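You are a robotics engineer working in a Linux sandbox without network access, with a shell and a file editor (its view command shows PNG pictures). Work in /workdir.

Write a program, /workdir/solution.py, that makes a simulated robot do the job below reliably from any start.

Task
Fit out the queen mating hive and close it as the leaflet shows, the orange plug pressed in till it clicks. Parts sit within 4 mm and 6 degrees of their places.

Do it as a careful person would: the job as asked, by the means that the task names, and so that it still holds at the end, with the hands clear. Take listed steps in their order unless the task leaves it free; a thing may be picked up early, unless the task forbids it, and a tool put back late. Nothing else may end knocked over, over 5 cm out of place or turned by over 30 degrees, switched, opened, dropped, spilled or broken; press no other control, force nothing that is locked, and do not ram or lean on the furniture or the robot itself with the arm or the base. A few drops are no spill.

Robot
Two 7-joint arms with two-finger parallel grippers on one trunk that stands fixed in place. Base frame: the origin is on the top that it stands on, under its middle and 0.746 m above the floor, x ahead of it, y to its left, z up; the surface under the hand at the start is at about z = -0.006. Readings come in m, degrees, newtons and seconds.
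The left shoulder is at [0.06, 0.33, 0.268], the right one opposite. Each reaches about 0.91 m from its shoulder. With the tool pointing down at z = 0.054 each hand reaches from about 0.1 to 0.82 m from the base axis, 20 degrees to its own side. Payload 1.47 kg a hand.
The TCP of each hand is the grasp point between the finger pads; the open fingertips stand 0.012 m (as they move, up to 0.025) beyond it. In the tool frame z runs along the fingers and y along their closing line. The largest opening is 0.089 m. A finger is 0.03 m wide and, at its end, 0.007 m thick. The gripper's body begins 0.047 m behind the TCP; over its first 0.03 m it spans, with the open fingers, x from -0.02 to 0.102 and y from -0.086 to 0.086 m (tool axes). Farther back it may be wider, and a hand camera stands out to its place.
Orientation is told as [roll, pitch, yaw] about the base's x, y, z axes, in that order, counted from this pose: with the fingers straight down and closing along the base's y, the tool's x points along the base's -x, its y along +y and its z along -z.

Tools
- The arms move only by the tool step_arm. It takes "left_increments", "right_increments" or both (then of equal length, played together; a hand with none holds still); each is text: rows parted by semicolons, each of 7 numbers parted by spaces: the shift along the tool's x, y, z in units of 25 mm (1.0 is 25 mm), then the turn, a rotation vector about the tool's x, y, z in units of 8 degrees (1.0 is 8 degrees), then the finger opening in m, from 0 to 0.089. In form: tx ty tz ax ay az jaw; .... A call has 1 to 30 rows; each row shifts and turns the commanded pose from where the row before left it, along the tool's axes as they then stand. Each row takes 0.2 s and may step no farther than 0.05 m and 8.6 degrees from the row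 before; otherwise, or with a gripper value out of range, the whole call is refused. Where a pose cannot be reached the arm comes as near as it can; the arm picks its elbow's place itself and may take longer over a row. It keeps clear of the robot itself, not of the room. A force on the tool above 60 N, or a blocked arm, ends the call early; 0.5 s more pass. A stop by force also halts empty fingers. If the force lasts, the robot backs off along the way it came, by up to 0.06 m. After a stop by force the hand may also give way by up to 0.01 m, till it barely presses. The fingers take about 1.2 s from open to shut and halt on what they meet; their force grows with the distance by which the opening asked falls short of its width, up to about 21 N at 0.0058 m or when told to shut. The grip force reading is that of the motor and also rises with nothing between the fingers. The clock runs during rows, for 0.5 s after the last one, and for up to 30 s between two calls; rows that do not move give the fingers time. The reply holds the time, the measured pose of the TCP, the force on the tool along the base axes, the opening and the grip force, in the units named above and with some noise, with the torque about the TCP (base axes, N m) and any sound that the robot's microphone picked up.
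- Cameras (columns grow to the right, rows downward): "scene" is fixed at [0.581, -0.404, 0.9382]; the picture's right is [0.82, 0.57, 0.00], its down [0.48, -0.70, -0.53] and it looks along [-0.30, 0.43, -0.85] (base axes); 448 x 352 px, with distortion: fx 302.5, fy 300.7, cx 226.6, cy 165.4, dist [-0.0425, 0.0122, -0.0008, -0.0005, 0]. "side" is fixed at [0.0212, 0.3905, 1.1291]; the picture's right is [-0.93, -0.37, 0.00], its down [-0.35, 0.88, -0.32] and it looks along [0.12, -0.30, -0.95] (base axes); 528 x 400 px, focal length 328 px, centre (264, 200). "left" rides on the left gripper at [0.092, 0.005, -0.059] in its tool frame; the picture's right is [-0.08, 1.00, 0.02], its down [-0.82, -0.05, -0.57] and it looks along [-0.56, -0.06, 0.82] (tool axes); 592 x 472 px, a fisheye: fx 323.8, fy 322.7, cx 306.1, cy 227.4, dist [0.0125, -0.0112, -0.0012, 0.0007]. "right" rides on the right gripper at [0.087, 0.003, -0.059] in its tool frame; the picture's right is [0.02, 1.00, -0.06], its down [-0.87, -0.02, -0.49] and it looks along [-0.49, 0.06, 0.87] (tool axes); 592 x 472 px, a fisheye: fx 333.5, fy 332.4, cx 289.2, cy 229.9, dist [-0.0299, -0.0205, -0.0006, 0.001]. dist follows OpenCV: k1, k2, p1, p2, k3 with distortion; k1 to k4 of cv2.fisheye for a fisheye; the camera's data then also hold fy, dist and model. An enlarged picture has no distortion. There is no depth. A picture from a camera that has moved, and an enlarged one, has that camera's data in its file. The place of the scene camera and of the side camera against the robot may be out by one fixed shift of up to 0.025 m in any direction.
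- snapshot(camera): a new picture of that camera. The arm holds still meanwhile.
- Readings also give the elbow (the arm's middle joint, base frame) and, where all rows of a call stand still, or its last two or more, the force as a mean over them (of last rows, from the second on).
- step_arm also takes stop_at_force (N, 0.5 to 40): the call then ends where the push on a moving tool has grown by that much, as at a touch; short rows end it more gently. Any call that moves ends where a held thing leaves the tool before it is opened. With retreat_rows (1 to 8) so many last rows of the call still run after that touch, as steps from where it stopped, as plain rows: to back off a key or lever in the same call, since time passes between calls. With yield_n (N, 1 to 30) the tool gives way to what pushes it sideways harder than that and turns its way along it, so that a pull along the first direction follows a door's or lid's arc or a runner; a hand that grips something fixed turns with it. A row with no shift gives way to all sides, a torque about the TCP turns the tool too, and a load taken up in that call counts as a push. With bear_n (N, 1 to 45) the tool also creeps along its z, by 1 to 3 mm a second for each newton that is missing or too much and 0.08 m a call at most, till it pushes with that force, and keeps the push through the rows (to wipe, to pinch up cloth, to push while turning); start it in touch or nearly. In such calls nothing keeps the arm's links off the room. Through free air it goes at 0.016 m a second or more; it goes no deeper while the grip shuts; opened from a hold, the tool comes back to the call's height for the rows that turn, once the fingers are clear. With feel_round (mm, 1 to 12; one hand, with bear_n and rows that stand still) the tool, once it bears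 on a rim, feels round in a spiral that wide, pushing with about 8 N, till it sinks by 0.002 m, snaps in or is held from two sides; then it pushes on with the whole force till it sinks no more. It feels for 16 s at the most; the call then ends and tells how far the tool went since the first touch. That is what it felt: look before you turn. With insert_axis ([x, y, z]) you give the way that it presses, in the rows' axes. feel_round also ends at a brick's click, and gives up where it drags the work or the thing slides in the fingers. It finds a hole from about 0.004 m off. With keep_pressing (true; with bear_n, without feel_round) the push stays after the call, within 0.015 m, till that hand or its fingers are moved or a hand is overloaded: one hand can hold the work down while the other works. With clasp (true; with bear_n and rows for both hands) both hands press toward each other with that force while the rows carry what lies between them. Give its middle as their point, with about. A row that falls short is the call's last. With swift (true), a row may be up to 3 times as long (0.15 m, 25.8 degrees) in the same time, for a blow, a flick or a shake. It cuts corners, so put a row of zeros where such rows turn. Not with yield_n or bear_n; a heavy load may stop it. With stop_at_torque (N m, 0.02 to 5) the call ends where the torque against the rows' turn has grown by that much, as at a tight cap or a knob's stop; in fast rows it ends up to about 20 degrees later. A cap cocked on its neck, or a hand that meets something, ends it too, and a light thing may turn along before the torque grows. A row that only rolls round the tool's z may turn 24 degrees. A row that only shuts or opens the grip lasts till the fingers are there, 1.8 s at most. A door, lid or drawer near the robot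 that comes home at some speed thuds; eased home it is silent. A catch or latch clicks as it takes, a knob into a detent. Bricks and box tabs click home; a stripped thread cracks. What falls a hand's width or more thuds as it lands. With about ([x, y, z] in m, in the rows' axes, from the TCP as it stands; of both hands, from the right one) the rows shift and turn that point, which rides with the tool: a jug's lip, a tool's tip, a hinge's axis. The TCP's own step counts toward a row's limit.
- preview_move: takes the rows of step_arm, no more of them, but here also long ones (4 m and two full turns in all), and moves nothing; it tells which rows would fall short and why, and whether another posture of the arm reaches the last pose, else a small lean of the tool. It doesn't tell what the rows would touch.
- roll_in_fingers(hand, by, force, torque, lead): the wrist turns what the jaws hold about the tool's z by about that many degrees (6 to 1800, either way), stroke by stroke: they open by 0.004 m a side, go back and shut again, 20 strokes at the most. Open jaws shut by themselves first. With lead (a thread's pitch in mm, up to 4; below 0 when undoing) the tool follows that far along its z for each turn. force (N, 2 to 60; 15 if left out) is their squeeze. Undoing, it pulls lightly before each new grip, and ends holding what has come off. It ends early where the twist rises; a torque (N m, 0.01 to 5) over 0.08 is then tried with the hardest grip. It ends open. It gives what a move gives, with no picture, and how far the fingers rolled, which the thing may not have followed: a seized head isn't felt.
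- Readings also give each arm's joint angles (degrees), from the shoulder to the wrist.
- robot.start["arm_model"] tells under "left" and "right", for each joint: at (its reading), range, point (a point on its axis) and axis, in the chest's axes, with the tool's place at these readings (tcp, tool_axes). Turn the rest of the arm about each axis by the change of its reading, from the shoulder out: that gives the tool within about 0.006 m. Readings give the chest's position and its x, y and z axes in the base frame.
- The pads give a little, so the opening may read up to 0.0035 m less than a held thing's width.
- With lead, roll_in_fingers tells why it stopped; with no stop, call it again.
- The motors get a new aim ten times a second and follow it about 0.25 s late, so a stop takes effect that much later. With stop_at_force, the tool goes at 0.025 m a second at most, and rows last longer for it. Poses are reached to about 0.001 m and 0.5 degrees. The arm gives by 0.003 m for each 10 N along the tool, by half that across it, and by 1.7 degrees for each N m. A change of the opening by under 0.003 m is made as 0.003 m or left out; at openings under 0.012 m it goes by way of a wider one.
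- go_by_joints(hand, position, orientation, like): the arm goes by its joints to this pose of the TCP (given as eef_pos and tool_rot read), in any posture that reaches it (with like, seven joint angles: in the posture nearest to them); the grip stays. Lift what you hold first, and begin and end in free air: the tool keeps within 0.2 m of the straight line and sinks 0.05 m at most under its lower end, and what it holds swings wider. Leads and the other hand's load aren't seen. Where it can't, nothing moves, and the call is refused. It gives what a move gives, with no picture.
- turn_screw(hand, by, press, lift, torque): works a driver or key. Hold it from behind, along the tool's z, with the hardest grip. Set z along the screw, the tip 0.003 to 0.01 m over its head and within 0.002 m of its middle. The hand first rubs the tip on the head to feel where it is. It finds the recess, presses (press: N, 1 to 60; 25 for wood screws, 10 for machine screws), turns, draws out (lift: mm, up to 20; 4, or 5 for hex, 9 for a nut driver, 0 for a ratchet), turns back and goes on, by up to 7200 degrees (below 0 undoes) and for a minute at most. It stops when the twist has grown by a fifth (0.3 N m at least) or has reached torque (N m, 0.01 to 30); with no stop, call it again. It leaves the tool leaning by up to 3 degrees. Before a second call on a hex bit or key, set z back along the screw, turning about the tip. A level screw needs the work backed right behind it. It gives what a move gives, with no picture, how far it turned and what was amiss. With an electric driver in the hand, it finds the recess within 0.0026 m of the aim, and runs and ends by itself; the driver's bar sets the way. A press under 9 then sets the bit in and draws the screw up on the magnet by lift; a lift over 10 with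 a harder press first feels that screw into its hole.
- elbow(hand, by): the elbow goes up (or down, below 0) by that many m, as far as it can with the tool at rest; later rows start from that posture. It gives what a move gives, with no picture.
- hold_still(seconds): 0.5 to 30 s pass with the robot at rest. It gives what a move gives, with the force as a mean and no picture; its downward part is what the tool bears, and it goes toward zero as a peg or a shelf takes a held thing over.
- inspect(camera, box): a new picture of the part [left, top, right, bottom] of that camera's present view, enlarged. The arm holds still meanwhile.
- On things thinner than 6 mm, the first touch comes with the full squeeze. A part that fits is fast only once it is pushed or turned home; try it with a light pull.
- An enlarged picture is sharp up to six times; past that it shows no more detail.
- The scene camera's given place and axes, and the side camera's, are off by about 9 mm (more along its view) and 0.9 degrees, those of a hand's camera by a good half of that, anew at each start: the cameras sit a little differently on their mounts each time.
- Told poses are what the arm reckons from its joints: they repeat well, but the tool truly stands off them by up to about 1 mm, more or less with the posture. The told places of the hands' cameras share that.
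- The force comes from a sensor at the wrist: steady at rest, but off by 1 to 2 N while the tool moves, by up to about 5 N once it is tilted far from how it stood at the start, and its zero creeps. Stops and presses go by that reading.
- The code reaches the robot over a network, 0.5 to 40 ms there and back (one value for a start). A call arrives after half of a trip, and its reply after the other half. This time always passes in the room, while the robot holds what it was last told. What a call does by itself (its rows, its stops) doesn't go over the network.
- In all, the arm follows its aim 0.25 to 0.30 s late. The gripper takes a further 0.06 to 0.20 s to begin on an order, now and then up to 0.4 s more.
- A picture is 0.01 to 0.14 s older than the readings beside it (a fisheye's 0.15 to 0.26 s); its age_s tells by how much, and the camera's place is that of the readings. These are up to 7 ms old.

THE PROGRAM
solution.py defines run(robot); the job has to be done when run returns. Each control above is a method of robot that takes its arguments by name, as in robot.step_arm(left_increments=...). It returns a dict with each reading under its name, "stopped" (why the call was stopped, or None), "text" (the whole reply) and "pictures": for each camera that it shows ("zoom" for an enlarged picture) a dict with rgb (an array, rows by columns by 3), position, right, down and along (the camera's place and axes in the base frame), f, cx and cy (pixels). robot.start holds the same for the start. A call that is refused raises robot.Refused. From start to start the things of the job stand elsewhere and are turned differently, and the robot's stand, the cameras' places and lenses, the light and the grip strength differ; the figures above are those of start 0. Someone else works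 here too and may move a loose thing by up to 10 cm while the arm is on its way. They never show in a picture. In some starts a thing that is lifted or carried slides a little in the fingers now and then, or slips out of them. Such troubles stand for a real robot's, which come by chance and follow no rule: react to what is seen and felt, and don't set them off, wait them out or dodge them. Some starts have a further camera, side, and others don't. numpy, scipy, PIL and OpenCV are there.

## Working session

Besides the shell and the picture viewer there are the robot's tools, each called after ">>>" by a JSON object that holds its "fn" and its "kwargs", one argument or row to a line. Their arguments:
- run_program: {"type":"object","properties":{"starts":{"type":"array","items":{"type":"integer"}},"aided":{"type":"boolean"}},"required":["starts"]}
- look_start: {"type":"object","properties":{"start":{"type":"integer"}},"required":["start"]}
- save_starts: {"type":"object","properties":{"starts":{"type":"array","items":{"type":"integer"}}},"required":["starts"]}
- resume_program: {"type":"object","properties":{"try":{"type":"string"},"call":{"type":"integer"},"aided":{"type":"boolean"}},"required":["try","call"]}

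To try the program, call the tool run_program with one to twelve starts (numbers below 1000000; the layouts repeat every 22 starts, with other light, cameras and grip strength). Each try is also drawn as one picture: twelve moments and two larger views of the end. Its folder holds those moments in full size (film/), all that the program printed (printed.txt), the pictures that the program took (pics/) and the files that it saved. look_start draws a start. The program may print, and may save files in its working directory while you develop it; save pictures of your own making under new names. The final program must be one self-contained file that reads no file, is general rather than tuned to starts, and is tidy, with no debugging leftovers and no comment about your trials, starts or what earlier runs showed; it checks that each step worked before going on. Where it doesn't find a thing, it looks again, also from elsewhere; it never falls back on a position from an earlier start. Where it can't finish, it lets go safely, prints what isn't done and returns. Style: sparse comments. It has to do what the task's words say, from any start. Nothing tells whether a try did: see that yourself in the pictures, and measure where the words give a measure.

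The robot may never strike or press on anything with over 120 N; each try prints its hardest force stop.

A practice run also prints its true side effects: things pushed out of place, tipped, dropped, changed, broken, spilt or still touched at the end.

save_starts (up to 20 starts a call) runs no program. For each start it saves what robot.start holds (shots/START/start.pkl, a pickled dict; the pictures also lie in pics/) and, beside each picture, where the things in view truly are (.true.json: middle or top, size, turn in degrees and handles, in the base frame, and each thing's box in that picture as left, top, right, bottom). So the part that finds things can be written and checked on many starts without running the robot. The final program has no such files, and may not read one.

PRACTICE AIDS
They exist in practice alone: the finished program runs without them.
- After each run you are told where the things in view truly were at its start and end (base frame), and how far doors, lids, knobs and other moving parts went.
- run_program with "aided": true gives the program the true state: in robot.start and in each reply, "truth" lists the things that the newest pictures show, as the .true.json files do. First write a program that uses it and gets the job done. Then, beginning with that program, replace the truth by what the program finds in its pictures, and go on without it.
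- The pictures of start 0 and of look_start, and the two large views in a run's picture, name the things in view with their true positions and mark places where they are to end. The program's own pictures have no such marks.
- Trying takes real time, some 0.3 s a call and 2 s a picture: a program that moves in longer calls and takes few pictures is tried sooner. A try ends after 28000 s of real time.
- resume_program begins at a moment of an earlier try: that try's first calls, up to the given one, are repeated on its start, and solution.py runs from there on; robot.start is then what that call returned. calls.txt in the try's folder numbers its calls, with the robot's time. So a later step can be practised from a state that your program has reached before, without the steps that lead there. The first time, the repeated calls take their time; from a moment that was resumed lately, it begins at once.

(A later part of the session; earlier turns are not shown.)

```bash
cd /workdir; cat src/d_arm.py
```

```text
# ---------------------------------------------------------------- arms

UPPER_ARM = np.array([0.0525, 0.0, 0.293])
FOREARM = np.array([-0.0775, 0.0, 0.3425])
HAND = np.array([-0.076, 0.0, 0.2469])
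FLANGE = np.diag([-1.0, -1.0, 1.0])
WIDEST, OPEN, SHUT = 0.089, 0.06, 0.001
PARKED = np.array([-55.0, -15, 0, 100, 0, 110, 0])


def hinge(axis, angle):
    i, j = (axis + 1) % 3, (axis + 2) % 3
    matrix = np.zeros(np.shape(angle) + (3, 3))
    matrix[..., axis, axis] = 1
    matrix[..., i, i] = matrix[..., j, j] = np.cos(angle)
    matrix[..., j, i] = np.sin(angle)
    matrix[..., i, j] = -np.sin(angle)
    return matrix


def fingertip(gap):
    """How far the fingertips stand beyond the TCP."""
    return np.sqrt(0.055 ** 2 - (gap / 2 - 0.009) ** 2) - 0.030


def gripper_balls(pose, gap):
    """The hand as balls (x, y, z, radius)."""
    tip, half = fingertip(gap) / MM, gap / 2 / MM
    side = [(x, half + 3.5, tip - z, 3.5) for x in (-12, -4, 4, 12) for z in (3.2, 9, 15, 22, 30)]
    side += [(0, half + 7, tip - 17, 7), (0, half + 8, tip - 42, 10), (0, 36 + 0.7 * half, -44, 15),
             (0, 24, -70, 27), (0, 18, -110, 34)]
    middle = [(-34, 0, -98, 24), (89, 3, -68, 24), (55, 0, -100, 12), (0, 0, -150, 42), (0, 0, -195, 45),
              (0, 0, -245, 48)]
    balls = np.array(side + [(x, -y, z, r) for x, y, z, r in side] + middle) * MM
    return np.column_stack([carry(pose, balls[:, :3]), balls[:, 3]])


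def rod(start, end, radius, count):
    return np.column_stack([np.linspace(start, end, count), np.full(count, radius)])


def ball_gap(some, others):
    return (norm(some[:, None, :3] - others[:, :3]) - some[:, None, 3] - others[:, 3]).min()


class Arm:
    def __init__(self, robot, side, readings):
        self.robot, self.side, self.readings = robot, side, readings
        model = robot.start["arm_model"][side]
        self.shoulder = np.add(model["point"][1], robot.start["chest position"])
        self.limits = np.array(model["range"])
        self.signs = np.array([-1, 1, -1, 1, -1, 1, -1]) if side == "left" else np.ones(7)
        self.jaw = min(self.gap, WIDEST)
        self.camera = Camera(robot.start["pictures"][side], self.pose)
        self.other = self.held = self.load = self.grip = None
        self.shunned, self.clicks = [], 0

    @property
    def pose(self):
        pose = shift(*self.readings[self.side + "_eef_pos"])
        pose[:3, :3] = Rotation.from_euler("xyz", self.readings[self.side + "_tool_rot"], degrees=True).as_matrix()
        return pose @ FINGERS_DOWN

    @property
    def joints(self):
        return np.array(self.readings[self.side + "_joint angles"])

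    @property
    def force(self):
        return np.array(self.readings[self.side + "_contact_force"])

    @property
    def torque(self):
        return np.array(self.readings[self.side + "_wrist_torque"])

    @property
    def gap(self):
        return self.readings[self.side + "_finger_gap"]

    @property
    def squeeze(self):
        return self.readings[self.side + "_grip_force"]

    def links(self, joints):
        q = np.radians(joints * self.signs)
        upper = hinge(2, q[0]) @ hinge(1, q[1]) @ hinge(2, q[2])
        fore = upper @ hinge(1, q[3])
        hand = fore @ hinge(2, q[4]) @ hinge(1, q[5])
        elbow = self.shoulder + upper @ UPPER_ARM
        wrist = elbow + fore @ FOREARM
        pose = shift(*wrist + hand @ HAND)
        pose[:3, :3] = hand @ hinge(2, q[6]) @ FLANGE
        return elbow, wrist - 0.23 * fore[:, 2], wrist, pose

    def postures(self, pose):
        """All joint angles that reach the pose, by a sweep of the last joint; the easiest come first."""
        q7 = np.radians(np.arange(-170, 170.1, 0.5))
        hand = pose[:3, :3] @ FLANGE @ hinge(2, -q7)
        wrist = pose[:3, 3] - self.shoulder - hand @ HAND
        bend = (norm(wrist) ** 2 - UPPER_ARM @ UPPER_ARM - FOREARM @ FOREARM) / (2 * norm(UPPER_ARM) * norm(FOREARM))
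        q7, hand, wrist, bend = (a[np.abs(bend) < 0.97] for a in (q7, hand, wrist, bend))
        q4 = np.arccos(bend) + np.arctan2(*UPPER_ARM[::2]) - np.arctan2(*FOREARM[::2])
        v, w = hinge(1, -q4) @ UPPER_ARM + FOREARM, np.einsum("nji,nj->ni", hand, wrist)
        found = []
        for wrist_way, shoulder_way in itertools.product((1, -1), repeat=2):
            with np.errstate(invalid="ignore"):
                q6 = wrist_way * np.arccos(v[:, 2] / norm(w[:, ::2])) - np.arctan2(w[:, 0], w[:, 2])
                q5 = np.arctan2(0, v[:, 0]) - np.arctan2(w[:, 1], np.cos(q6) * w[:, 0] + np.sin(q6) * w[:, 2])
                upper = shoulder_way * hand @ hinge(1, -q6) @ hinge(2, -q5) @ hinge(1, -q4)
                q2 = shoulder_way * np.arccos(shoulder_way * upper[:, 2, 2])
            q1, q3 = np.arctan2(upper[:, 1, 2], upper[:, 0, 2]), np.arctan2(upper[:, 2, 1], -upper[:, 2, 0])
            found.append(np.column_stack([q1, q2, q3, q4, q5, q6, q7]))
        found = (np.degrees(np.vstack(found)) * self.signs + 180) % 360 - 180
        room = np.minimum(found - self.limits[:, 0], self.limits[:, 1] - found).min(1)
        found = found[room > 4]
        return found[np.argsort(self.strain(found))]

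    def strain(self, joints):
        room = np.minimum(joints - self.limits[:, 0], self.limits[:, 1] - joints)
        return (joints / 60) ** 2 @ [0.02, 0, 1, 0, 0.3, 0, 0] + np.exp(-room / 8).sum(-1)

    def balls(self, joints, gap, load=None):
        """The hand with its load, and the rest of the arm."""
        elbow, crook, wrist, pose = self.links(joints)
        hand = gripper_balls(pose, gap)
        if load:
            hand = np.vstack([hand, np.pad(carry(pose, load.outline()), ((0, 0), (0, 1)))])
        return hand, np.vstack([rod(self.shoulder, elbow, 0.07, 5), rod(crook, wrist, 0.055, 5)])

    def own_room(self, joints, gap, load=None, beside=PARKED):
        """The least gap to the robot's own parts, with the other arm's joints as given."""
        hand, arm = self.balls(joints, gap, load)
        foot = rod(self.shoulder * [1, 1, 0], self.shoulder, 0.065, 8)
        rest = np.vstack([foot * [1, -1, 1, 2.3], rod(self.other.shoulder, self.other.links(beside)[0], 0.15, 4),
                          *self.other.balls(beside, self.other.gap), rod((-0.02, 0, 0), (-0.08, 0, 0.6), 0.035, 12)])
        return min(ball_gap(np.vstack([hand, arm[-1:]]), np.vstack([foot, arm[:3]])),
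                   ball_gap(np.vstack([hand, arm]), rest))

    def room(self, joints, gap, things, load=None):
        """The gap to each of the things; elbow and wrist get a wide berth, since the arm sways them by itself."""
        elbow, _, wrist, _ = self.links(joints)
        balls = np.vstack([*self.balls(joints, gap, load), (*elbow, 0.15), (*wrist, 0.095)])
        return np.array([(thing.distance(balls[:, :3]) - balls[:, 3]).min() for thing in things])

    def posture(self, pose, gap=0.03, beside=PARKED):
        options = self.postures(pose)
        for joints in options[[i for i in (0, 8, 20, 40, 80, 160) if i < len(options)]]:
            shunned = any(np.abs(joints - other)[:6].max() < 12 for other in self.shunned)
            if not shunned and self.own_room(joints, gap, beside=beside) > 0.004:
                return joints
        return None

    def call(self, control, **arguments):
        try:
            reply = getattr(self.robot, control)(**arguments)
        except self.robot.Refused as refusal:
            raise NoWay(f"{control} was refused: {refusal}") from None
        self.readings.update(reply)
        self.clicks += bool(re.search("heard.*(snap|click)", reply["text"]))
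        stopped = reply["stopped"] or ""
        if "arm was blocked" in stopped:
            self.shunned.append(self.joints)
        for arm in self, self.other:
            if arm.load and (arm.gap < SHUT or "left the tool" in stopped):
                part = arm.borne()
                part.host = arm.held = arm.load = None
                raise Slipped(part, "slipped out of the fingers")
        return reply

    def borne(self):
        """The held part, at its present pose."""
        self.held.pose = self.pose @ self.load.pose
        return self.held

    def look(self, target, radius):
        """A picture from the hand's camera, enlarged round the target where that shows more."""
        self.wait(0.5)
        point = carry(inv(self.pose @ self.camera.mount), target)
        half = max(50, np.arctan(radius / norm(point)) * self.camera.lens["f"])
        if half > 210:
            picture = self.call("snapshot", camera=self.side)["pictures"][self.side]
        else:
            middle = np.clip(project(self.camera.lens, point), half, self.camera.size - 1 - half)
            box = [int(edge) for edge in (*middle - half, *middle + half)]
            picture = self.call("inspect", camera=self.side, box=box)["pictures"]["zoom"]
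        balls = [balls for arm in (self, self.other) for balls in arm.balls(arm.joints, arm.gap)]
        return View(self.camera, picture, np.vstack(balls))

    def rows(self, target, step):
        start = self.pose
        way, rotation = target[:3, 3] - start[:3, 3], rotvec(inv(start) @ target)
        count = int(max(1, np.ceil(norm(way) / step), np.ceil(norm(rotation) / 8)))
        return [" ".join(f"{value:.5f}" for value in (*way @ between(start, target, i / count)[:3, :3] / count / 0.025,
                                                      *rotation / count / 8, self.jaw)) for i in range(count)]

    def move(self, target, step, **guard):
        rows = self.rows(target, step)
        for i in range(0, len(rows), 30):
            reply = self.call("step_arm", **{self.side + "_increments": "; ".join(rows[i:i + 30])}, **guard)
            if reply["stopped"]:
                return reply["stopped"]
        return None

    def line(self, target, step=0.04):
        if stopped := self.move(target, step):
            raise Failed(stopped)

    def feel(self, target, force, step):
        """Moves gently in a straight line; tells whether a touch ended it early."""
        return bool(self.move(target, step, stop_at_force=force))

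    def rise(self, height, step):
        self.line(shift(z=height) @ self.pose, step)

    def settle(self, target):
        for _ in range(3):
            miss = inv(self.pose) @ target
            size = max(norm(miss[:3, 3]) / MM, norm(rotvec(miss)))
            if size < 0.5:
                break
            self.line(between(self.pose, target, 1 - 0.3 / size))

    def set_jaw(self, opening):
        self.jaw = float(np.clip(opening, 0, WIDEST))
        self.line(self.pose)

    def wait(self, seconds):
        self.call("hold_still", seconds=seconds)

    def weigh(self, seconds=0.5):
        self.wait(seconds)
        return self.force

    def drawn_in(self, joints):
        """A high, folded posture that faces the same way as the given one."""
        pose = self.links(joints)[3]
        facing = heading(pose[:3, 3] - self.shoulder)
        return np.array([np.clip(facing, -165, 165) * self.signs[0], -22, 0, 105, 0, 97, joints[6]])

    def swing(self, goal):
        count = 1 + int((np.abs(goal - self.joints) / [80, 60, 60, 90, 90, 90, 400]).max())
        for joints in np.linspace(self.joints, goal, count + 1)[1:]:
            pose = self.links(joints)[3]
            angles = Rotation.from_matrix((pose @ FINGERS_DOWN)[:3, :3]).as_euler("xyz", degrees=True)
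            reply = self.call("go_by_joints", hand=self.side, position=pose[:3, 3].tolist(),
                              orientation=angles.tolist(), like=joints.tolist())
            if reply["stopped"]:
                raise Failed(reply["stopped"])

    def clearance(self, joints, things):
        things = things + [self.other.borne()] if self.other.load else things
        return np.append(self.room(joints, self.gap, things, self.load),
                         self.own_room(joints, self.gap, self.load, self.other.joints) + 0.015)

    def follow(self, postures, things):
        """Goes through these postures if the way is roomy, or no tighter than its ends; tells whether it got there."""
        route = [self.joints, *postures]
        needed = np.minimum(np.minimum(*(self.clearance(route[end], things) for end in (0, -1))) - 0.003, 0.025)
        if all((self.clearance(joints, things) > needed).all() for a, b in zip(route, postures)
               for joints in np.linspace(a, b, 4 + int(np.abs(b - a).max() / 5))):
            with suppress(NoWay):
                for joints in postures:
                    self.swing(joints)
                return True
        return False

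    def travel(self, goal, things):
        """Goes through free air to the goal's joint angles, by the most direct route that is clear."""
        for _ in range(3):
            for draws_in in (0, 0), (1, 0), (0, 1), (1, 1):
                if self.follow([*map(self.drawn_in, itertools.compress((self.joints, goal), draws_in)), goal], things):
                    return
            if self.clearance(self.joints, things).min() > 0.05 or not self.sidestep(things):
                break
        self.shunned.append(goal)
        raise NoWay(f"the {self.side} arm has no clear way")

    def sidestep(self, things):
        """Goes to a roomier posture near by."""
        near = np.clip(np.random.default_rng(0).normal(self.joints, 10, (300, 7)), *(self.limits + [5, -5]).T)
        roomiest = sorted(near, key=lambda joints: -self.clearance(joints, things).min())[:20]
        return any(self.follow([joints], things) for joints in roomiest)

    def park(self, things):
        goal = np.append(PARKED[:6], np.clip(self.joints[6], -150, 150))
        if np.abs(goal - self.joints).max() > 10:
            self.travel(goal, things)

    def vantage(self, target, distance, yaw, tilt, things, beside=PARKED):
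        """Joint angles that show the target to the camera, from as near to the asked side as the arm reaches."""
        facing = heading(target - self.shoulder)
        aim = carry(self.camera.mount, unit(np.array([0, -0.2, 1])) * distance)
        for outward, swing in itertools.product((0, 15, -15, 30, 45), (0, -25, 25, -50, 50)):
            pose = (shift(*target) @ turn(z=facing) @ turn(y=-outward) @ turn(z=yaw + swing) @ turn(y=tilt)
                    @ FINGERS_DOWN @ shift(*-aim))
            joints = self.posture(pose, self.gap, beside)
            if (joints is not None and self.strain(joints) < 2 and pose[0, 3] > -0.06
                    and self.own_room(joints, self.gap, self.load, beside) > 0.02
                    and self.room(joints, self.gap, things, self.load).min() > 0.03):
                return joints
        return None
```

```bash
cd /workdir; cat src/e_bench.py
```

```text
# ---------------------------------------------------------------- what is on the table

SEEN, LIKELY, SURE = 0.22, 0.285, 0.35
PLAIN = {BOX: 0.34, STAND: 0.34, FEEDER: 0.3, FLOAT: 0.24, EXCLUDER: 0.3, FRAME: 0.3, LID: 0.35, CROWN: 0.35,
         PLUG: 0.3, ROOF: 0.26, BLOCK: 0.3}
ON_TABLE = (8, 8, 0, 0, 0, 6, 1, 1)
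ANYHOW = (6, 6, 6, 4, 4, 4)
ANY_SIZE = (8, 8, 0, 0, 0, 3, 4.5, 4.5, 4.5)
FALLEN = {FEEDER: [(0, 90), (90, 0), (0, 180)], FLOAT: [(0, 99)], EXCLUDER: [(0, 88)], FRAME: [(0, 88)]}


def room_walls(middle, reach):
    """The nearest that walls may stand: at this reach from the middle of the work, and clear of the parked arms."""
    poses = [shift(y=side * max(0.74, reach + side * middle)) @ turn(x=90 * side) for side in (1, -1)]
    return [Thing("wall", TABLE, pose) for pose in (*poses, shift(x=0.9) @ turn(y=-90))]


class Bench:
    """The two arms, and what they have seen of the things on the table."""

    def __init__(self, robot):
        readings = dict(robot.start)
        self.arms = left, right = [Arm(robot, side, readings) for side in ("left", "right")]
        left.other, right.other = right, left
        self.things, self.furniture = [], [Thing("all that is unseen", UNSEEN, shift()), *room_walls(0, 0)]
        self.table = self.ground = self.box = self.stand = None
        self.fitted, self.asides = {}, itertools.cycle((0, 18, -18))

    @property
    def level(self):
        return self.table.pose[2, 3] if self.table else 0.0

    def others(self, thing):
        return [other for other in self.things if other is not thing]

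    def obstacles(self, *but):
        return [thing for thing in self.things if thing.host not in self.arms and thing not in but] + self.furniture

    def no_go(self):
        """The obstacles, and the whole layer in which things may stand."""
        return self.obstacles() + [Thing("layer", TABLE, shift(z=self.level + 0.125))]

    def park(self, arm):
        for make_way in arm.other.park, arm.sidestep, arm.other.sidestep:
            with suppress(NoWay):
                return arm.park(self.no_go())
            with suppress(NoWay):
                make_way(self.no_go())
        return arm.park(self.no_go())

    def send(self, arm, joints):
        self.park(arm.other)
        arm.travel(joints, self.no_go())

    def views(self, arm, target, radius, sides):
        """Pictures of the target from those of the sides (distance, yaw, tilt) that the arm gets to."""
        for side in sides:
            joints = arm.vantage(target, *side, self.no_go())
            if joints is not None:
                with suppress(NoWay):
                    self.send(arm, joints)
                    yield arm.look(target, radius)

    def overview(self):
        """Pictures of the whole table, each time from other spots."""
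        aside, spots = next(self.asides), ((-60, 0.26), (-18, 0.46), (22, 0.5), (58, 0.3))
        targets = [(arm, arm.shoulder * [1, 1, 0] + turn(z=(inward + aside) * arm.signs[0])[:3, 0] * reach)
                   for arm in self.arms for inward, reach in spots]
        return [view for arm, target in targets for view in self.views(arm, target, 1, [(0.55, 180, 20)])]

    def chart(self, views, sought):
        """A plan of the whole table with the known things left out."""
        return Plan([view.without(self.rivals(sought)) for view in views], *TABLE_AREA, 0.002)

    def close_ups(self, target, radius, count=3, aside=0):
        distance = max(0.3, 1.7 * radius)
        sides = [(distance, yaw + aside, tilt) for yaw, tilt in ((100, 5), (180, 40), (260, 5), (180, -5), (20, 20))]
        arms = sorted(self.arms, key=lambda arm: (bool(arm.load), norm(arm.shoulder - target)))
        return list(itertools.islice((view for arm in arms for view in self.views(arm, target, radius, sides)), count))

    def onlooker(self, arm, held):
        """Brings the free arm to where it sees the box and, from the side, what the other one holds over it."""
        target, things = self.box.world((0, 0, 150)), self.no_go() + [held]
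        side = (heading(arm.other.pose[:3, 1]) - heading(target - arm.shoulder) + 90) % 180 - 90
        ways = (0.7 * side, -30), (0.7 * side + 180, 65), (0, -30), (180, 65), (90, 0), (270, 0)
        for (yaw, tilt), distance in itertools.product(ways, (0.4, 0.5, 0.6, 0.75)):
            joints = arm.vantage(target, distance, yaw, tilt, things, arm.other.joints)
            if joints is not None:
                with suppress(NoWay):
                    return arm.travel(joints, things)

    def register(self, view):
        """Shifts a view so that it agrees with the others on where the box is."""
        seen = fit(self.box, [view], (4, 4, 4), self.others(self.box))
        if seen.score > SEEN:
            view.told = self.box.pose @ inv(seen.pose) @ view.told

    @contextmanager
    def imagining(self, thing, pose):
        true = thing.pose, thing.host
        thing.pose, thing.host = pose, None
        try:
            yield
        finally:
            thing.pose, thing.host = true

    def update(self, thing, pose):
        """Takes on a new pose of the thing; what it bears goes along."""
        change = pose @ inv(thing.pose)
        for other in self.things:
            if thing in (other, other.host):
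                other.pose = squared(change @ other.pose)

    def track(self, thing, views, spread, frame=None, least=SEEN):
        seen = fit(thing, views, spread, self.others(thing), frame)
        if seen.score > least:
            self.update(thing, seen.pose)
        return seen.score > least

    def candidates(self, plan, thing, fallen=False):
        """Where the thing may be lying on the table, the likeliest place first."""
        rivals, found = self.rivals(thing), []
        if thing.shape is BOX:
            found = search(plan, thing, rivals, count=3)
        elif thing.shape is STAND:
            for looks, scale in ((FULL_STAND, 1), (STAND, 0.97), (STAND, 1.02)):
                sized = Thing(thing.name, STAND, thing.pose, scale)
                found += search(plan, sized, rivals, ANY_SIZE, count=4, looks=looks)
        else:
            for rest in [(0, 90), (0, 75)] if thing.shape is PLUG else [(0, 0)] + fallen * FALLEN.get(thing.shape, []):
                laid = thing.put(shift(z=self.level - thing.put(turn(*rest)).bottom) @ turn(*rest))
                found += search(plan, laid, rivals, (5, 5, 0, 0, 0, 8), (0, 360 if any(rest) else 180),
                                6 if thing.radius > 0.07 else 14)
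        return sorted(found, key=lambda seen: -seen.score)

    def rivals(self, thing):
        return [other for other in self.obstacles(thing) if other.host is not thing and other.shape is not TABLE]

    def confirmed(self, thing, candidates):
        """Takes a close look at the likeliest places, and settles on the best if it bears the thing out."""
        looked = []
        for guess in candidates:
            worth_it = all(seen.score < SURE and norm(guess.middle - seen.middle) > 0.01 for seen in looked)
            if worth_it and len(looked) < 3:
                views = self.close_ups(guess.middle, guess.radius + 0.03)
                looked.append(fit(guess, views, ON_TABLE, self.rivals(thing)))
        best = max(looked, key=lambda seen: seen.score, default=None)
        if best is None or best.score < SEEN:
            return False
        self.update(thing, best.pose)
        thing.host = None
        return True

    def look_round(self, part, spot):
        """Pictures of a spot where the part may be; the things that stand there are brought up to date."""
        views = self.close_ups(spot * [1, 1, 0] + (self.level + 0.07) * UP, 0.21, 5, next(self.asides))
        for other in self.others(part):
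            if other.host not in self.arms and other.distance(spot * [1, 1, 0]) < 0.12:
                seen = self.track(other, views, ON_TABLE, least=PLAIN[other.shape])
                if other is part.host and part.shape is not ROOF and not seen:
                    self.seek(other)
                    views = self.close_ups(part.middle, 0.21, 5)
        return [view.without(self.rivals(part)) for view in views]

    def rummage(self, part, spot, host, seat):
        """The best sighting of a part, lying anyhow, round a spot."""
        plan, obstacles = Plan(self.look_round(part, spot), spot - 0.26, spot + 0.26, 0.002), self.obstacles(part)
        cloud = plan.cloud(self.level + np.arange(0, 0.23, 0.002))
        for other in obstacles:
            cloud = cloud[other.distance(cloud) > (0.028 if other.shape in VAGUE else 0.004)]
        found = [*map(part.put, (part.pose, part.home, host.pose @ seat)), *self.candidates(plan, part, True)[:4],
                 *tumbled(part, cloud, plan.views)]
        for kept in (12, 6, 1):
            found = [fit(guess, plan.views, ANYHOW, self.others(part)) for guess in found]
            found = sorted((seen for seen in found if not any(overlap(seen, other, 0.005) for other in obstacles)),
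                           key=lambda seen: -seen.score)[:kept]
        return found[0] if found else part.put(part.pose)

    def likely_spots(self, part):
        yield part.middle
        for place in self.candidates(self.chart(self.overview(), part), part, True)[:3] + [self.box, self.stand]:
            yield place.middle

    def recover(self, part, host, seat):
        """Finds a part again: round where it was last, or else anywhere."""
        best = part.put(part.pose)
        for spot in self.likely_spots(part):
            with suppress(Failed):
                best = max(best, self.rummage(part, spot, host, seat), key=lambda seen: seen.score)
            if best.score > SURE:
                break
        if best.score < LIKELY:
            raise Gone(part, "is nowhere to be seen")
        part.pose, part.score, part.host = best.pose, best.score, None
        for bearer in self.box, self.stand:
            if (np.abs(bearer.local(part.middle)[:2]) < (115, 55)).all():
                part.host = bearer

    def seek(self, thing):
        """Finds the box or the stand again: near where it was, or else anywhere."""
        plan = Plan(self.close_ups(thing.middle, 0.25), thing.middle - 0.3, thing.middle + 0.3, 0.002)
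        if not self.confirmed(thing, self.candidates(plan, thing)[:1]):
            self.seek_everywhere(thing)

    def seek_everywhere(self, thing):
        if not self.confirmed(thing, self.candidates(self.chart(self.overview(), thing), thing)):
            raise Gone(thing, "is nowhere to be seen")

    def add(self, plan, name, shape):
        unplaced = Thing(name, shape, shift(z=self.level), self.box.scale)
        found = self.candidates(plan, unplaced)
        thing = found[0] if found else unplaced
        if thing.score < SURE and not self.confirmed(thing, found):
            self.seek_everywhere(thing)
        self.things.append(thing)
        return thing

    def add_easel(self, plan):
        def behind_box(guess):
            return guess.middle[0] > self.box.middle[0] + 0.2 and abs(guess.middle[1] - self.box.middle[1]) < 0.25

        spread, found = (15, 40, 8, 0, 0, 3, 4, 4), []
        for scale in (0.94, 0.98, 1.02):
            leaflet = Thing("leaflet", LEAFLET, shift(z=self.level + 0.136 * scale) @ turn(x=60), scale)
            found += search(plan, leaflet, self.things, spread, (-120, -60), 6, behind_box)[:3]
        found = sorted((fit(guess, plan.views, spread, self.things) for guess in found), key=lambda seen: -seen.score)
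        for seen in found[:1]:
            foot = shift(z=self.level - seen.pose[2, 3]) @ seen.pose @ turn(x=-60)
            self.furniture.append(Thing("leaflet", EASEL, foot, seen.scale[0]))

    def add_hanging(self, radius):
        """Looks for the top bars of the excluder and the frames in the stand; tells whether all were found."""
        def hangs(bar):
            return (np.abs(stand.local(bar.middle)[:2]) < (119, 9)).all()

        stand, scale = self.stand, self.box.scale[0]
        views = self.close_ups(stand.world((0, 0, 100)), radius)
        seen = fit(stand, views, ANY_SIZE)
        stand.pose, stand.scale = seen.pose, seen.scale
        plan, bars = Plan(views, stand.middle - 0.17, stand.middle + 0.17, 0.0015), []
        for (name, shape), top in itertools.product((("excluder", EXCLUDER), ("frame", FRAME)), (8, 17)):
            pose = stand.at(z=100) @ shift(z=(top - shape.height * scale) * MM)
            bar = Thing(name, Shape(shape.blocks[:2]), pose, scale)
            bars += [(seen, shape) for seen in search(plan, bar, [stand], (3, 3, 7, 2, 2, 3), (-22, 23), 8, hangs)]
        missing, hanging = [EXCLUDER] + 4 * [FRAME], []
        for bar, shape in sorted(bars, key=lambda found: -found[0].score):
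            apart = all(norm(bar.middle - part.middle) > 0.014 for part in hanging)
            if apart and shape in missing and bar.score > SEEN:
                missing.remove(shape)
                hanging.append(Thing(bar.name, shape, bar.pose, scale))
                hanging[-1].host, hanging[-1].score = stand, bar.score
        if not missing:
            self.things += hanging
        return not missing

    def survey(self):
        for arm in sorted(self.arms, key=lambda arm: arm.pose[1, 3] * arm.signs[0]):
            self.park(arm)
        views = self.overview()
        box = find_box(views)
        sides = (0.3, 20, 30), (0.36, 100, 0), (0.28, 180, 45), (0.26, 180, -10), (0.24, 270, 18)
        self.box = calibrate(box, [view for arm in self.arms[::-1]
                                   for view in self.views(arm, box.world((0, 0, 110)), 0.17, sides)])
        self.table = Thing("table", TABLE, shift(z=self.box.pose[2, 3]))
        self.things, self.furniture = [self.box], [self.table, *room_walls(self.box.middle[1], 0.9)]
        coarse, fine = Plan(views, *TABLE_AREA, 0.004), Plan(views, *TABLE_AREA, 0.002)
        self.add_easel(coarse)
        self.add(coarse, "roof", ROOF)
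        self.stand = self.add(coarse, "stand", STAND)
        for name, shape in ("crown board", CROWN), ("lid", LID), ("feeder", FEEDER):
            self.add(fine, name, shape)
        fine = self.chart(views, self.table)
        for name, shape in ("float", FLOAT), ("float", FLOAT), ("plug", PLUG):
            self.add(fine, name, shape)
        with suppress(Failed):
            self.add(fine, "plug block", BLOCK)
        if not any(self.add_hanging(radius) for radius in (0.18, 0.21, 0.25)):
            raise Failed("the frames and the excluder are not all to be seen in the stand")
        borne = [arm.shoulder for arm in self.arms] + [thing.outline() for thing in self.things]
        self.ground = cv2.convexHull(np.vstack(borne)[:, :2].astype(np.float32))
        self.furniture.append(Thing("trunk's foot", TRUNK_FOOT, shift()))
        for arm in self.arms:
            self.furniture.append(Thing("arm's foot", FOOT, shift(*arm.shoulder[:2], self.level)))
            arm.set_jaw(OPEN)
```

```bash
cd /workdir; cat src/f_plan.py
```

```text
# ---------------------------------------------------------------- choosing how to take a part

STAND_WEIGHT, HOLD_DOWN, HARDEST_PULL = 3.5, 35, 12

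Handle = namedtuple("Handle", "spots yaws width depths spin tilts asides",
                    defaults=[1.5, (0, 15, -15, 30, -30, 45, 60), [0]])
Grip = namedtuple("Grip", "cost pose width spot spin")
Station = namedtuple("Station", "cost arm pose joints hover giver helper pull", defaults=(None, None, HARDEST_PULL))
Move = namedtuple("Move", "cost arm grip start host seat drop end")

# Where the fingers go, in mm: onto a spot from its +z, closing along its y once that is turned by one of the yaws.
# Spin is how many degrees the handle may roll between the pads.
HANDLES = {
    FEEDER: [Handle([shift(z=103)], (0, 180), 8, (24, 16), 1.5)],
    FLOAT: [Handle([shift(z=96)], range(0, 360, 90), 12, (16, 12), 15)],
    EXCLUDER: [Handle([shift(0, y, 101) for y in (0, 30, -30)], (90, 270), 10, (9, 5), 1.5)],
    FRAME: [Handle([shift(0, y, 95) for y in (0, 30, -30)], (90, 270), 20, (9, 5), 1.5)],
    LID: [Handle([shift(z=30)], range(0, 360, 30), 19.6, (17, 12), 10, (0, 8, 15, -15, 22, 30, -30, 45, 60))],
    CROWN: [Handle([shift(x, 0, 30) for x in (42, -42)], (90, 270), 19.6, (17,), 10)],
    PLUG: [Handle([turn(z=roll) @ shift(-11, 0, 44) @ turn(y=-90) for roll in (0, 20, -20)], (0, 180), 22, (20, 13), 0),
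           Handle([shift(z=45)], range(0, 360, 90), 22, (14,), 0)],
    ROOF: [Handle([shift(z=82)], (0, 180), 20, (17,), 1)],
}


def from_side(x, y, z, rolls=(0, 180)):
    return [turn(z=roll) @ shift(x, side * y, z) @ turn(y=90) for roll in rolls for side in {1, -np.sign(y) or 1}]


# More places to take a part by, once it has fallen over; some of them with the edge of the pads.
PAD, PLAY = 0.015, 0.008
SLIGHT, STEEP = (0, 15, -15, 30, -30), (0, 25, -25, 45, -45, 60, -60)
FALLEN_HANDLES = {
    FEEDER: [Handle(from_side(22.4, 0, 98.2), (0, 180), 8, [20], 1.5, [0], (PAD, -PAD)),
             Handle([*from_side(55.2, 0, 45, (90, 270)), turn(y=180) @ turn(z=90)], (0, 180), 50.6, [20], 1.5, STEEP)],
    FLOAT: [Handle(from_side(6, 0, 32, range(0, 360, 30)), (0, 180), 12, [15], 15, STEEP),
            Handle(from_side(20, 0, 4, range(0, 360, 90)), (90, 270), 8, [12], 1.5, STEEP)],
    EXCLUDER: [Handle(from_side(5, 57.5, 98), (90, 270), 6, [8], 1.5, [0], (PAD, -PAD)),
               Handle([*from_side(56, 0, 40, (90, 270)), turn(y=180) @ turn(z=90)], (0, 180), 4, [15], 1.5, STEEP)],
    FRAME: [Handle(from_side(10, 31, 88), (90, 270), 14, [5], 1.5, SLIGHT),
            Handle(from_side(8.9, 49.5, 35), (0, 180), 5, [4.2], 1.5, SLIGHT),
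            Handle([*from_side(52, 0, 35, (90, 270)), turn(y=180) @ turn(z=90)], (0, 180), 16, [12], 1.5, STEEP)],
    LID: [Handle([turn(y=180)], (90, 270), 68, [12], 1.5, STEEP),
          Handle(from_side(34, 0, 4) + from_side(65.5, 0, 4, (90, 270)), (90, 270), 8, [18], 1.5, SLIGHT)],
    CROWN: [Handle(from_side(75.5, 0, 4) + from_side(65.5, 0, 4, (90, 270)), (90, 270), 8, [18], 1.5, SLIGHT)],
    PLUG: [Handle(from_side(11, 0, 22, range(0, 360, 90)), (0, 180), 22, [24], 0, (30, -30))],
}


def tilted(tilt, gap):
    """The TCP of a hand that leans round its closing line, with the pads' lower corner near the origin."""
    corner = PAD * np.sin(np.radians(tilt))
    return shift(x=-corner, z=abs(corner)) @ turn(y=tilt) @ FINGERS_DOWN @ shift(z=-fingertip(gap))


def has_fallen(part):
    """The plug is at home on its side, all else upright."""
    return bool(lean(part.pose) > (130 if part.shape is PLUG else 20))


def grips(part):
    """Poses of the TCP in the part's axes."""
    scale, fallen = part.scale[0] * MM, has_fallen(part)
    rolled = turn(z=heading(-part.pose[2]) if part.shape is PLUG and not fallen else 0)
    for handle in HANDLES[part.shape] + fallen * FALLEN_HANDLES.get(part.shape, []):
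        spots, yaws, width, depths, spin, tilts, asides = handle
        for spot, yaw, tilt, depth, aside in itertools.product(spots, yaws, tilts, depths, asides):
            place = rolled @ shift(*spot[:3, 3] * (scale - 1)) @ spot @ turn(z=yaw) @ shift(z=-depth * scale)
            pose = place @ shift(x=aside) @ tilted(tilt, width * scale)
            misses = sum(np.allclose(pose, missed, atol=0.001) for missed in part.missed)
            yield Grip(abs(spot[1, 3]) / 30 + 3 * (1 - depth / depths[0]) + misses, pose, width * scale, place, spin)


def release_gap(grip):
    return max(grip.width + 0.004, 0.014)


def backed(pose, distance):
    """The TCP's pose drawn back and up, in the plane of the pads."""
    return pose @ shift(*(pose[2, :3] * [1, 0, 1] - UP) * distance / 2)


def slant(pose):
    return lean(pose @ FINGERS_DOWN)


def hand_fits(pose, gap, things):
    balls = np.vstack([gripper_balls(backed(pose, distance), gap) for distance in (0, 0.015, 0.04)])
    return all((thing.distance(balls[:, :3]) > 1.1 * balls[:, 3]).all() for thing in things)


def station(bench, arm, pose, gap, things, part=None, giver=None):
    """How the arm stands with the hand at the pose and lifted clear above it, and at what cost; or None."""
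    beside = giver.end.joints if giver else PARKED
    joints = arm.posture(pose, beside=beside)
    if joints is None or pose[2, 0] < -0.55 or arm.room(joints, gap, things).min() < -0.001:
        return None
    body = np.vstack([gripper_balls(backed(pose, distance), gap)[-6:] for distance in (0, 0.04)])
    crowding = 3 * np.exp(-min((thing.distance(body[:, :3]) - body[:, 3]).min() for thing in things) / 0.005)
    crowding += 8 * np.exp(-arm.own_room(joints, gap, beside=beside) / 0.02) if giver else 0
    load, lowest = (part.put(inv(pose) @ part.pose), part.bottom) if part else (None, pose[2, 3] - 0.03)
    for height in (0.19, 0.165, 0.145, 0.12, 0.06):
        lifted = backed(pose, height - 0.04) if giver else shift(z=max(bench.level + height - lowest, 0.03)) @ pose
        hover = arm.posture(lifted, OPEN, beside)
        if hover is not None and arm.room(hover, OPEN, things, load).min() > 0.008:
            cost = max(arm.strain(joints), arm.strain(hover)) + 8 * (0.19 - height) + crowding
            return Station(cost, arm, pose, joints, hover, giver)
    return None


def stations(bench, pose, gap, things, part=None, giver=None):
    if not hand_fits(pose, gap, things + [part] if part else things):
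        return []
    arms = [giver.arm.other] if giver else [arm for arm in bench.arms if not arm.load]
    return [found for arm in arms if (found := station(bench, arm, pose, gap, things, part, giver))]


def presses(bench, point, things):
    """The ways to set the shut fingertips on a point, the easiest first."""
    found = [press._replace(cost=press.cost + tilt / 40)
             for tilt, yaw in itertools.product((0, 20, 40, 55, 70), range(0, 360, 30))
             for press in stations(bench, shift(*point) @ turn(z=yaw) @ tilted(tilt, 0), 0, things)]
    return sorted(found, key=lambda press: press.cost)


def hold_downs(bench, part):
    """The ways to press on the stand's end boards or on its rails, out of the way that the part is to come up."""
    stand, things = bench.stand, bench.obstacles()
    things += [part.put(shift(z=z) @ part.pose @ turn(z=yaw)) for z in (0.04, 0.11) for yaw in (-9, 9)]
    taken = sorted([-131, 131] + [stand.local(thing.middle)[0] for thing in bench.things if thing.host is stand])
    gaps = np.add(taken[1:], taken[:-1]) / 2
    spots = [*itertools.product((-131, 131), (-45, 0, 45)), *itertools.product(gaps, (-62, 62))]
    return [(np.array(spot), presses(bench, stand.world((*spot, 102)), things)) for spot in spots]


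def steadied(stand, start, downs):
    """The station with a helper: the other hand holding the stand down where that allows the hardest pull."""
    def levers(spot):
        return np.append(STAND.high.max(0)[:2] - spot, STAND.high.max(0)[:2] + spot)

    def pull(spot):
        steadying = 0.7 * HOLD_DOWN * levers(spot) + STAND_WEIGHT * levers(0)
        return min(*steadying / levers(stand.local(start.pose[:3, 3])[:2]), HARDEST_PULL)

    options = [(2 * (HARDEST_PULL / pull(spot) - 1) + down.cost / 3, down, pull(spot))
               for spot, ways in downs for down in ways if down.arm is not start.arm]
    for cost, down, allowed in sorted(options, key=lambda option: option[0]):
        if all(start.arm.own_room(joints, OPEN, beside=down.joints) > 0.025 for joints in (start.joints, start.hover)):
            return start._replace(cost=start.cost + cost, helper=down, pull=allowed)
    return start._replace(cost=start.cost + 10)


def best_move(bench, part, host, seats, limit=np.inf, giver=None):
    """The easiest way to bring the part to one of the seats, which are poses in the host's axes; or None."""
    things, held = bench.obstacles(part), part.host in bench.arms
    choices = [part.host.grip._replace(pose=inv(part.host.load.pose))] if held else list(grips(part))
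    downs = hold_downs(bench, part) if part.pinched and not giver else None

    @cache
    def starts(choice):
        if held:
            return [Station(0, part.host, None, None, None)]
        found = stations(bench, part.pose @ choices[choice].pose, choices[choice].width + PLAY, things, part, giver)
        return [steadied(bench.stand, start, downs) for start in found] if downs else found

    options = sorted((grip.cost + (slant(part.pose @ grip.pose) / 90) ** 2 + (slant(seat @ grip.pose) / 35) ** 2, i, j)
                     for i, grip in enumerate(choices) for j, seat in enumerate(seats)
                     if slant(part.pose @ grip.pose) < 70 and slant(seat @ grip.pose) < 65)
    best = None
    for cost, i, j in options:
        if cost + 0.1 > limit or not starts(i):
            continue
        grip, goal = choices[i], host.pose @ seats[j]
        drops = (drop for drop in np.arange(20) * MM
                 if hand_fits(shift(z=drop) @ goal @ grip.pose, release_gap(grip), things))
        for drop, start in itertools.product(itertools.islice(drops, 1), starts(i)):
            placed = part.put(shift(z=drop) @ goal)
            if end := station(bench, start.arm, placed.pose @ grip.pose, grip.width, things, placed):
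                total = cost + start.cost + end.cost + 0.6 * (drop / 0.006) ** 2
                if total < limit:
                    best, limit = Move(total, start.arm, grip, start, host, seats[j], drop, end), total
    return best


def free_seats(bench, part, righted=True):
    """Poses of the part, righted or as it lies, on the emptiest spots of the table, in the table's axes."""
    spots = np.array([(x, y, 0.01) for x in np.arange(0.2, 0.56, 0.02) for y in np.arange(-0.55, 0.56, 0.02)
                      if cv2.pointPolygonTest(bench.ground, (x, y), True) > 0.07])
    room = np.min([thing.distance(spots) for thing in bench.rivals(part)], 0)
    rests = [shift() if righted and part.shape is not PLUG else part.pose]
    if righted and part.shape is PLUG and not 65 < lean(part.pose) < 105:
        rests = [turn(y=90) @ turn(z=roll - heading(part.pose[2])) for roll in range(0, 360, 90)]
    rests = [shift(*-laid.middle[:2], -laid.bottom) @ laid.pose for laid in map(part.put, rests)]
    for _ in range(8):
        spot = spots[room.argmax()]
        if room.max() > part.radius + 0.01:
            yield from (shift(*spot[:2]) @ turn(z=yaw) @ rest for yaw in range(0, 360, 60) for rest in rests)
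        room[norm(spots - spot) < 0.12] = 0


def handover(bench, part, host, seats):
    """A move in which one hand picks the part up and holds it out, top first, for the other one to take."""
    best = None
    for facing, tilt, roll in itertools.product((90, -90, 125, -125), (35, 55), range(0, 360, 90)):
        offer = shift(0.38, 0, 0.26) @ turn(z=facing) @ turn(y=tilt) @ turn(z=roll) @ shift(z=-part.shape.height * MM)
        if giver := best_move(bench, part, bench.table, [offer]):
            with bench.imagining(part, bench.table.pose @ offer):
                move = best_move(bench, part, host, seats, best.cost - giver.cost if best else np.inf, giver)
            best = move._replace(cost=move.cost + giver.cost) if move else best
    return best


def next_move(bench, part, host, seats):
    """A move to one of the seats or, where that is awkward, to a spot from which it will be easy; or None."""
    best = best_move(bench, part, host, seats)
    awkward = not best or best.cost > 2.8 and part.host is None
    for seat in free_seats(bench, part) if awkward and part.shape not in HANGING else ():
        with bench.imagining(part, bench.table.pose @ seat):
            second = best_move(bench, part, host, seats, min(3, best.cost - 1) if best else 3)
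        if second and (first := best_move(bench, part, bench.table, [seat])):
            return first
    if best or part.shape in (LID, CROWN, ROOF) and part.host in bench.arms:
        return best
    return handover(bench, part, host, seats)


def plan_move(bench, part, host, seats):
    """The next move; failing that, one that lays the part elsewhere just as it lies; or None."""
    move = next_move(bench, part, host, seats)
    for seat in () if move else free_seats(bench, part, righted=False):
        if first := best_move(bench, part, bench.table, [seat]):
            with bench.imagining(part, bench.table.pose @ seat):
                if next_move(bench, part, host, seats):
                    return first
    return move


def drags(bench, part):
    """Ways to draw a part over the table toward open ground: a press on its top, and a shift."""
    def room(way, lift=0.0):
        return min(thing.distance(part.world(part.shape.creases[::3, :3]) + way + lift * UP).min() for thing in things)

    def merit(way):
        moved = part.put(shift(*way) @ part.pose)
        fits = any(hand_fits(moved.pose @ grip.pose, grip.width + 2 * PLAY, things) for grip in choices)
        return min(room(way), room(way, 0.08)) - 0.2 * norm(way) + 0.1 * fits

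    things, presses_on_top = bench.rivals(part), []
    choices = [grip for grip in grips(part) if hand_fits(part.pose @ grip.pose, grip.width + PLAY, [part, bench.table])]
    for along in (0.5, 0.1, 0.9):
        column = part.world((0, 0, along * part.shape.height)) + np.arange(0, 0.08, MM)[:, None] * UP
        presses_on_top += presses(bench, column[part.distance(column) < 0.003][-1], bench.obstacles())
    ways = [length * turn(z=yaw)[:3, 0] for length in (0.03, 0.06, 0.09) for yaw in range(0, 360, 20)]
    for way in sorted(ways, key=merit, reverse=True):
        path = np.linspace(0.1, 1, 10)[:, None] * way
        if (cv2.pointPolygonTest(bench.ground, tuple((part.middle + way)[:2]), True) > 0
                and min(map(room, path)) > min(room(0), 0.003) - 0.002):
            yield from ((down, way) for down in presses_on_top
                        if all(hand_fits(shift(*step) @ down.pose, 0, things) for step in path))
```

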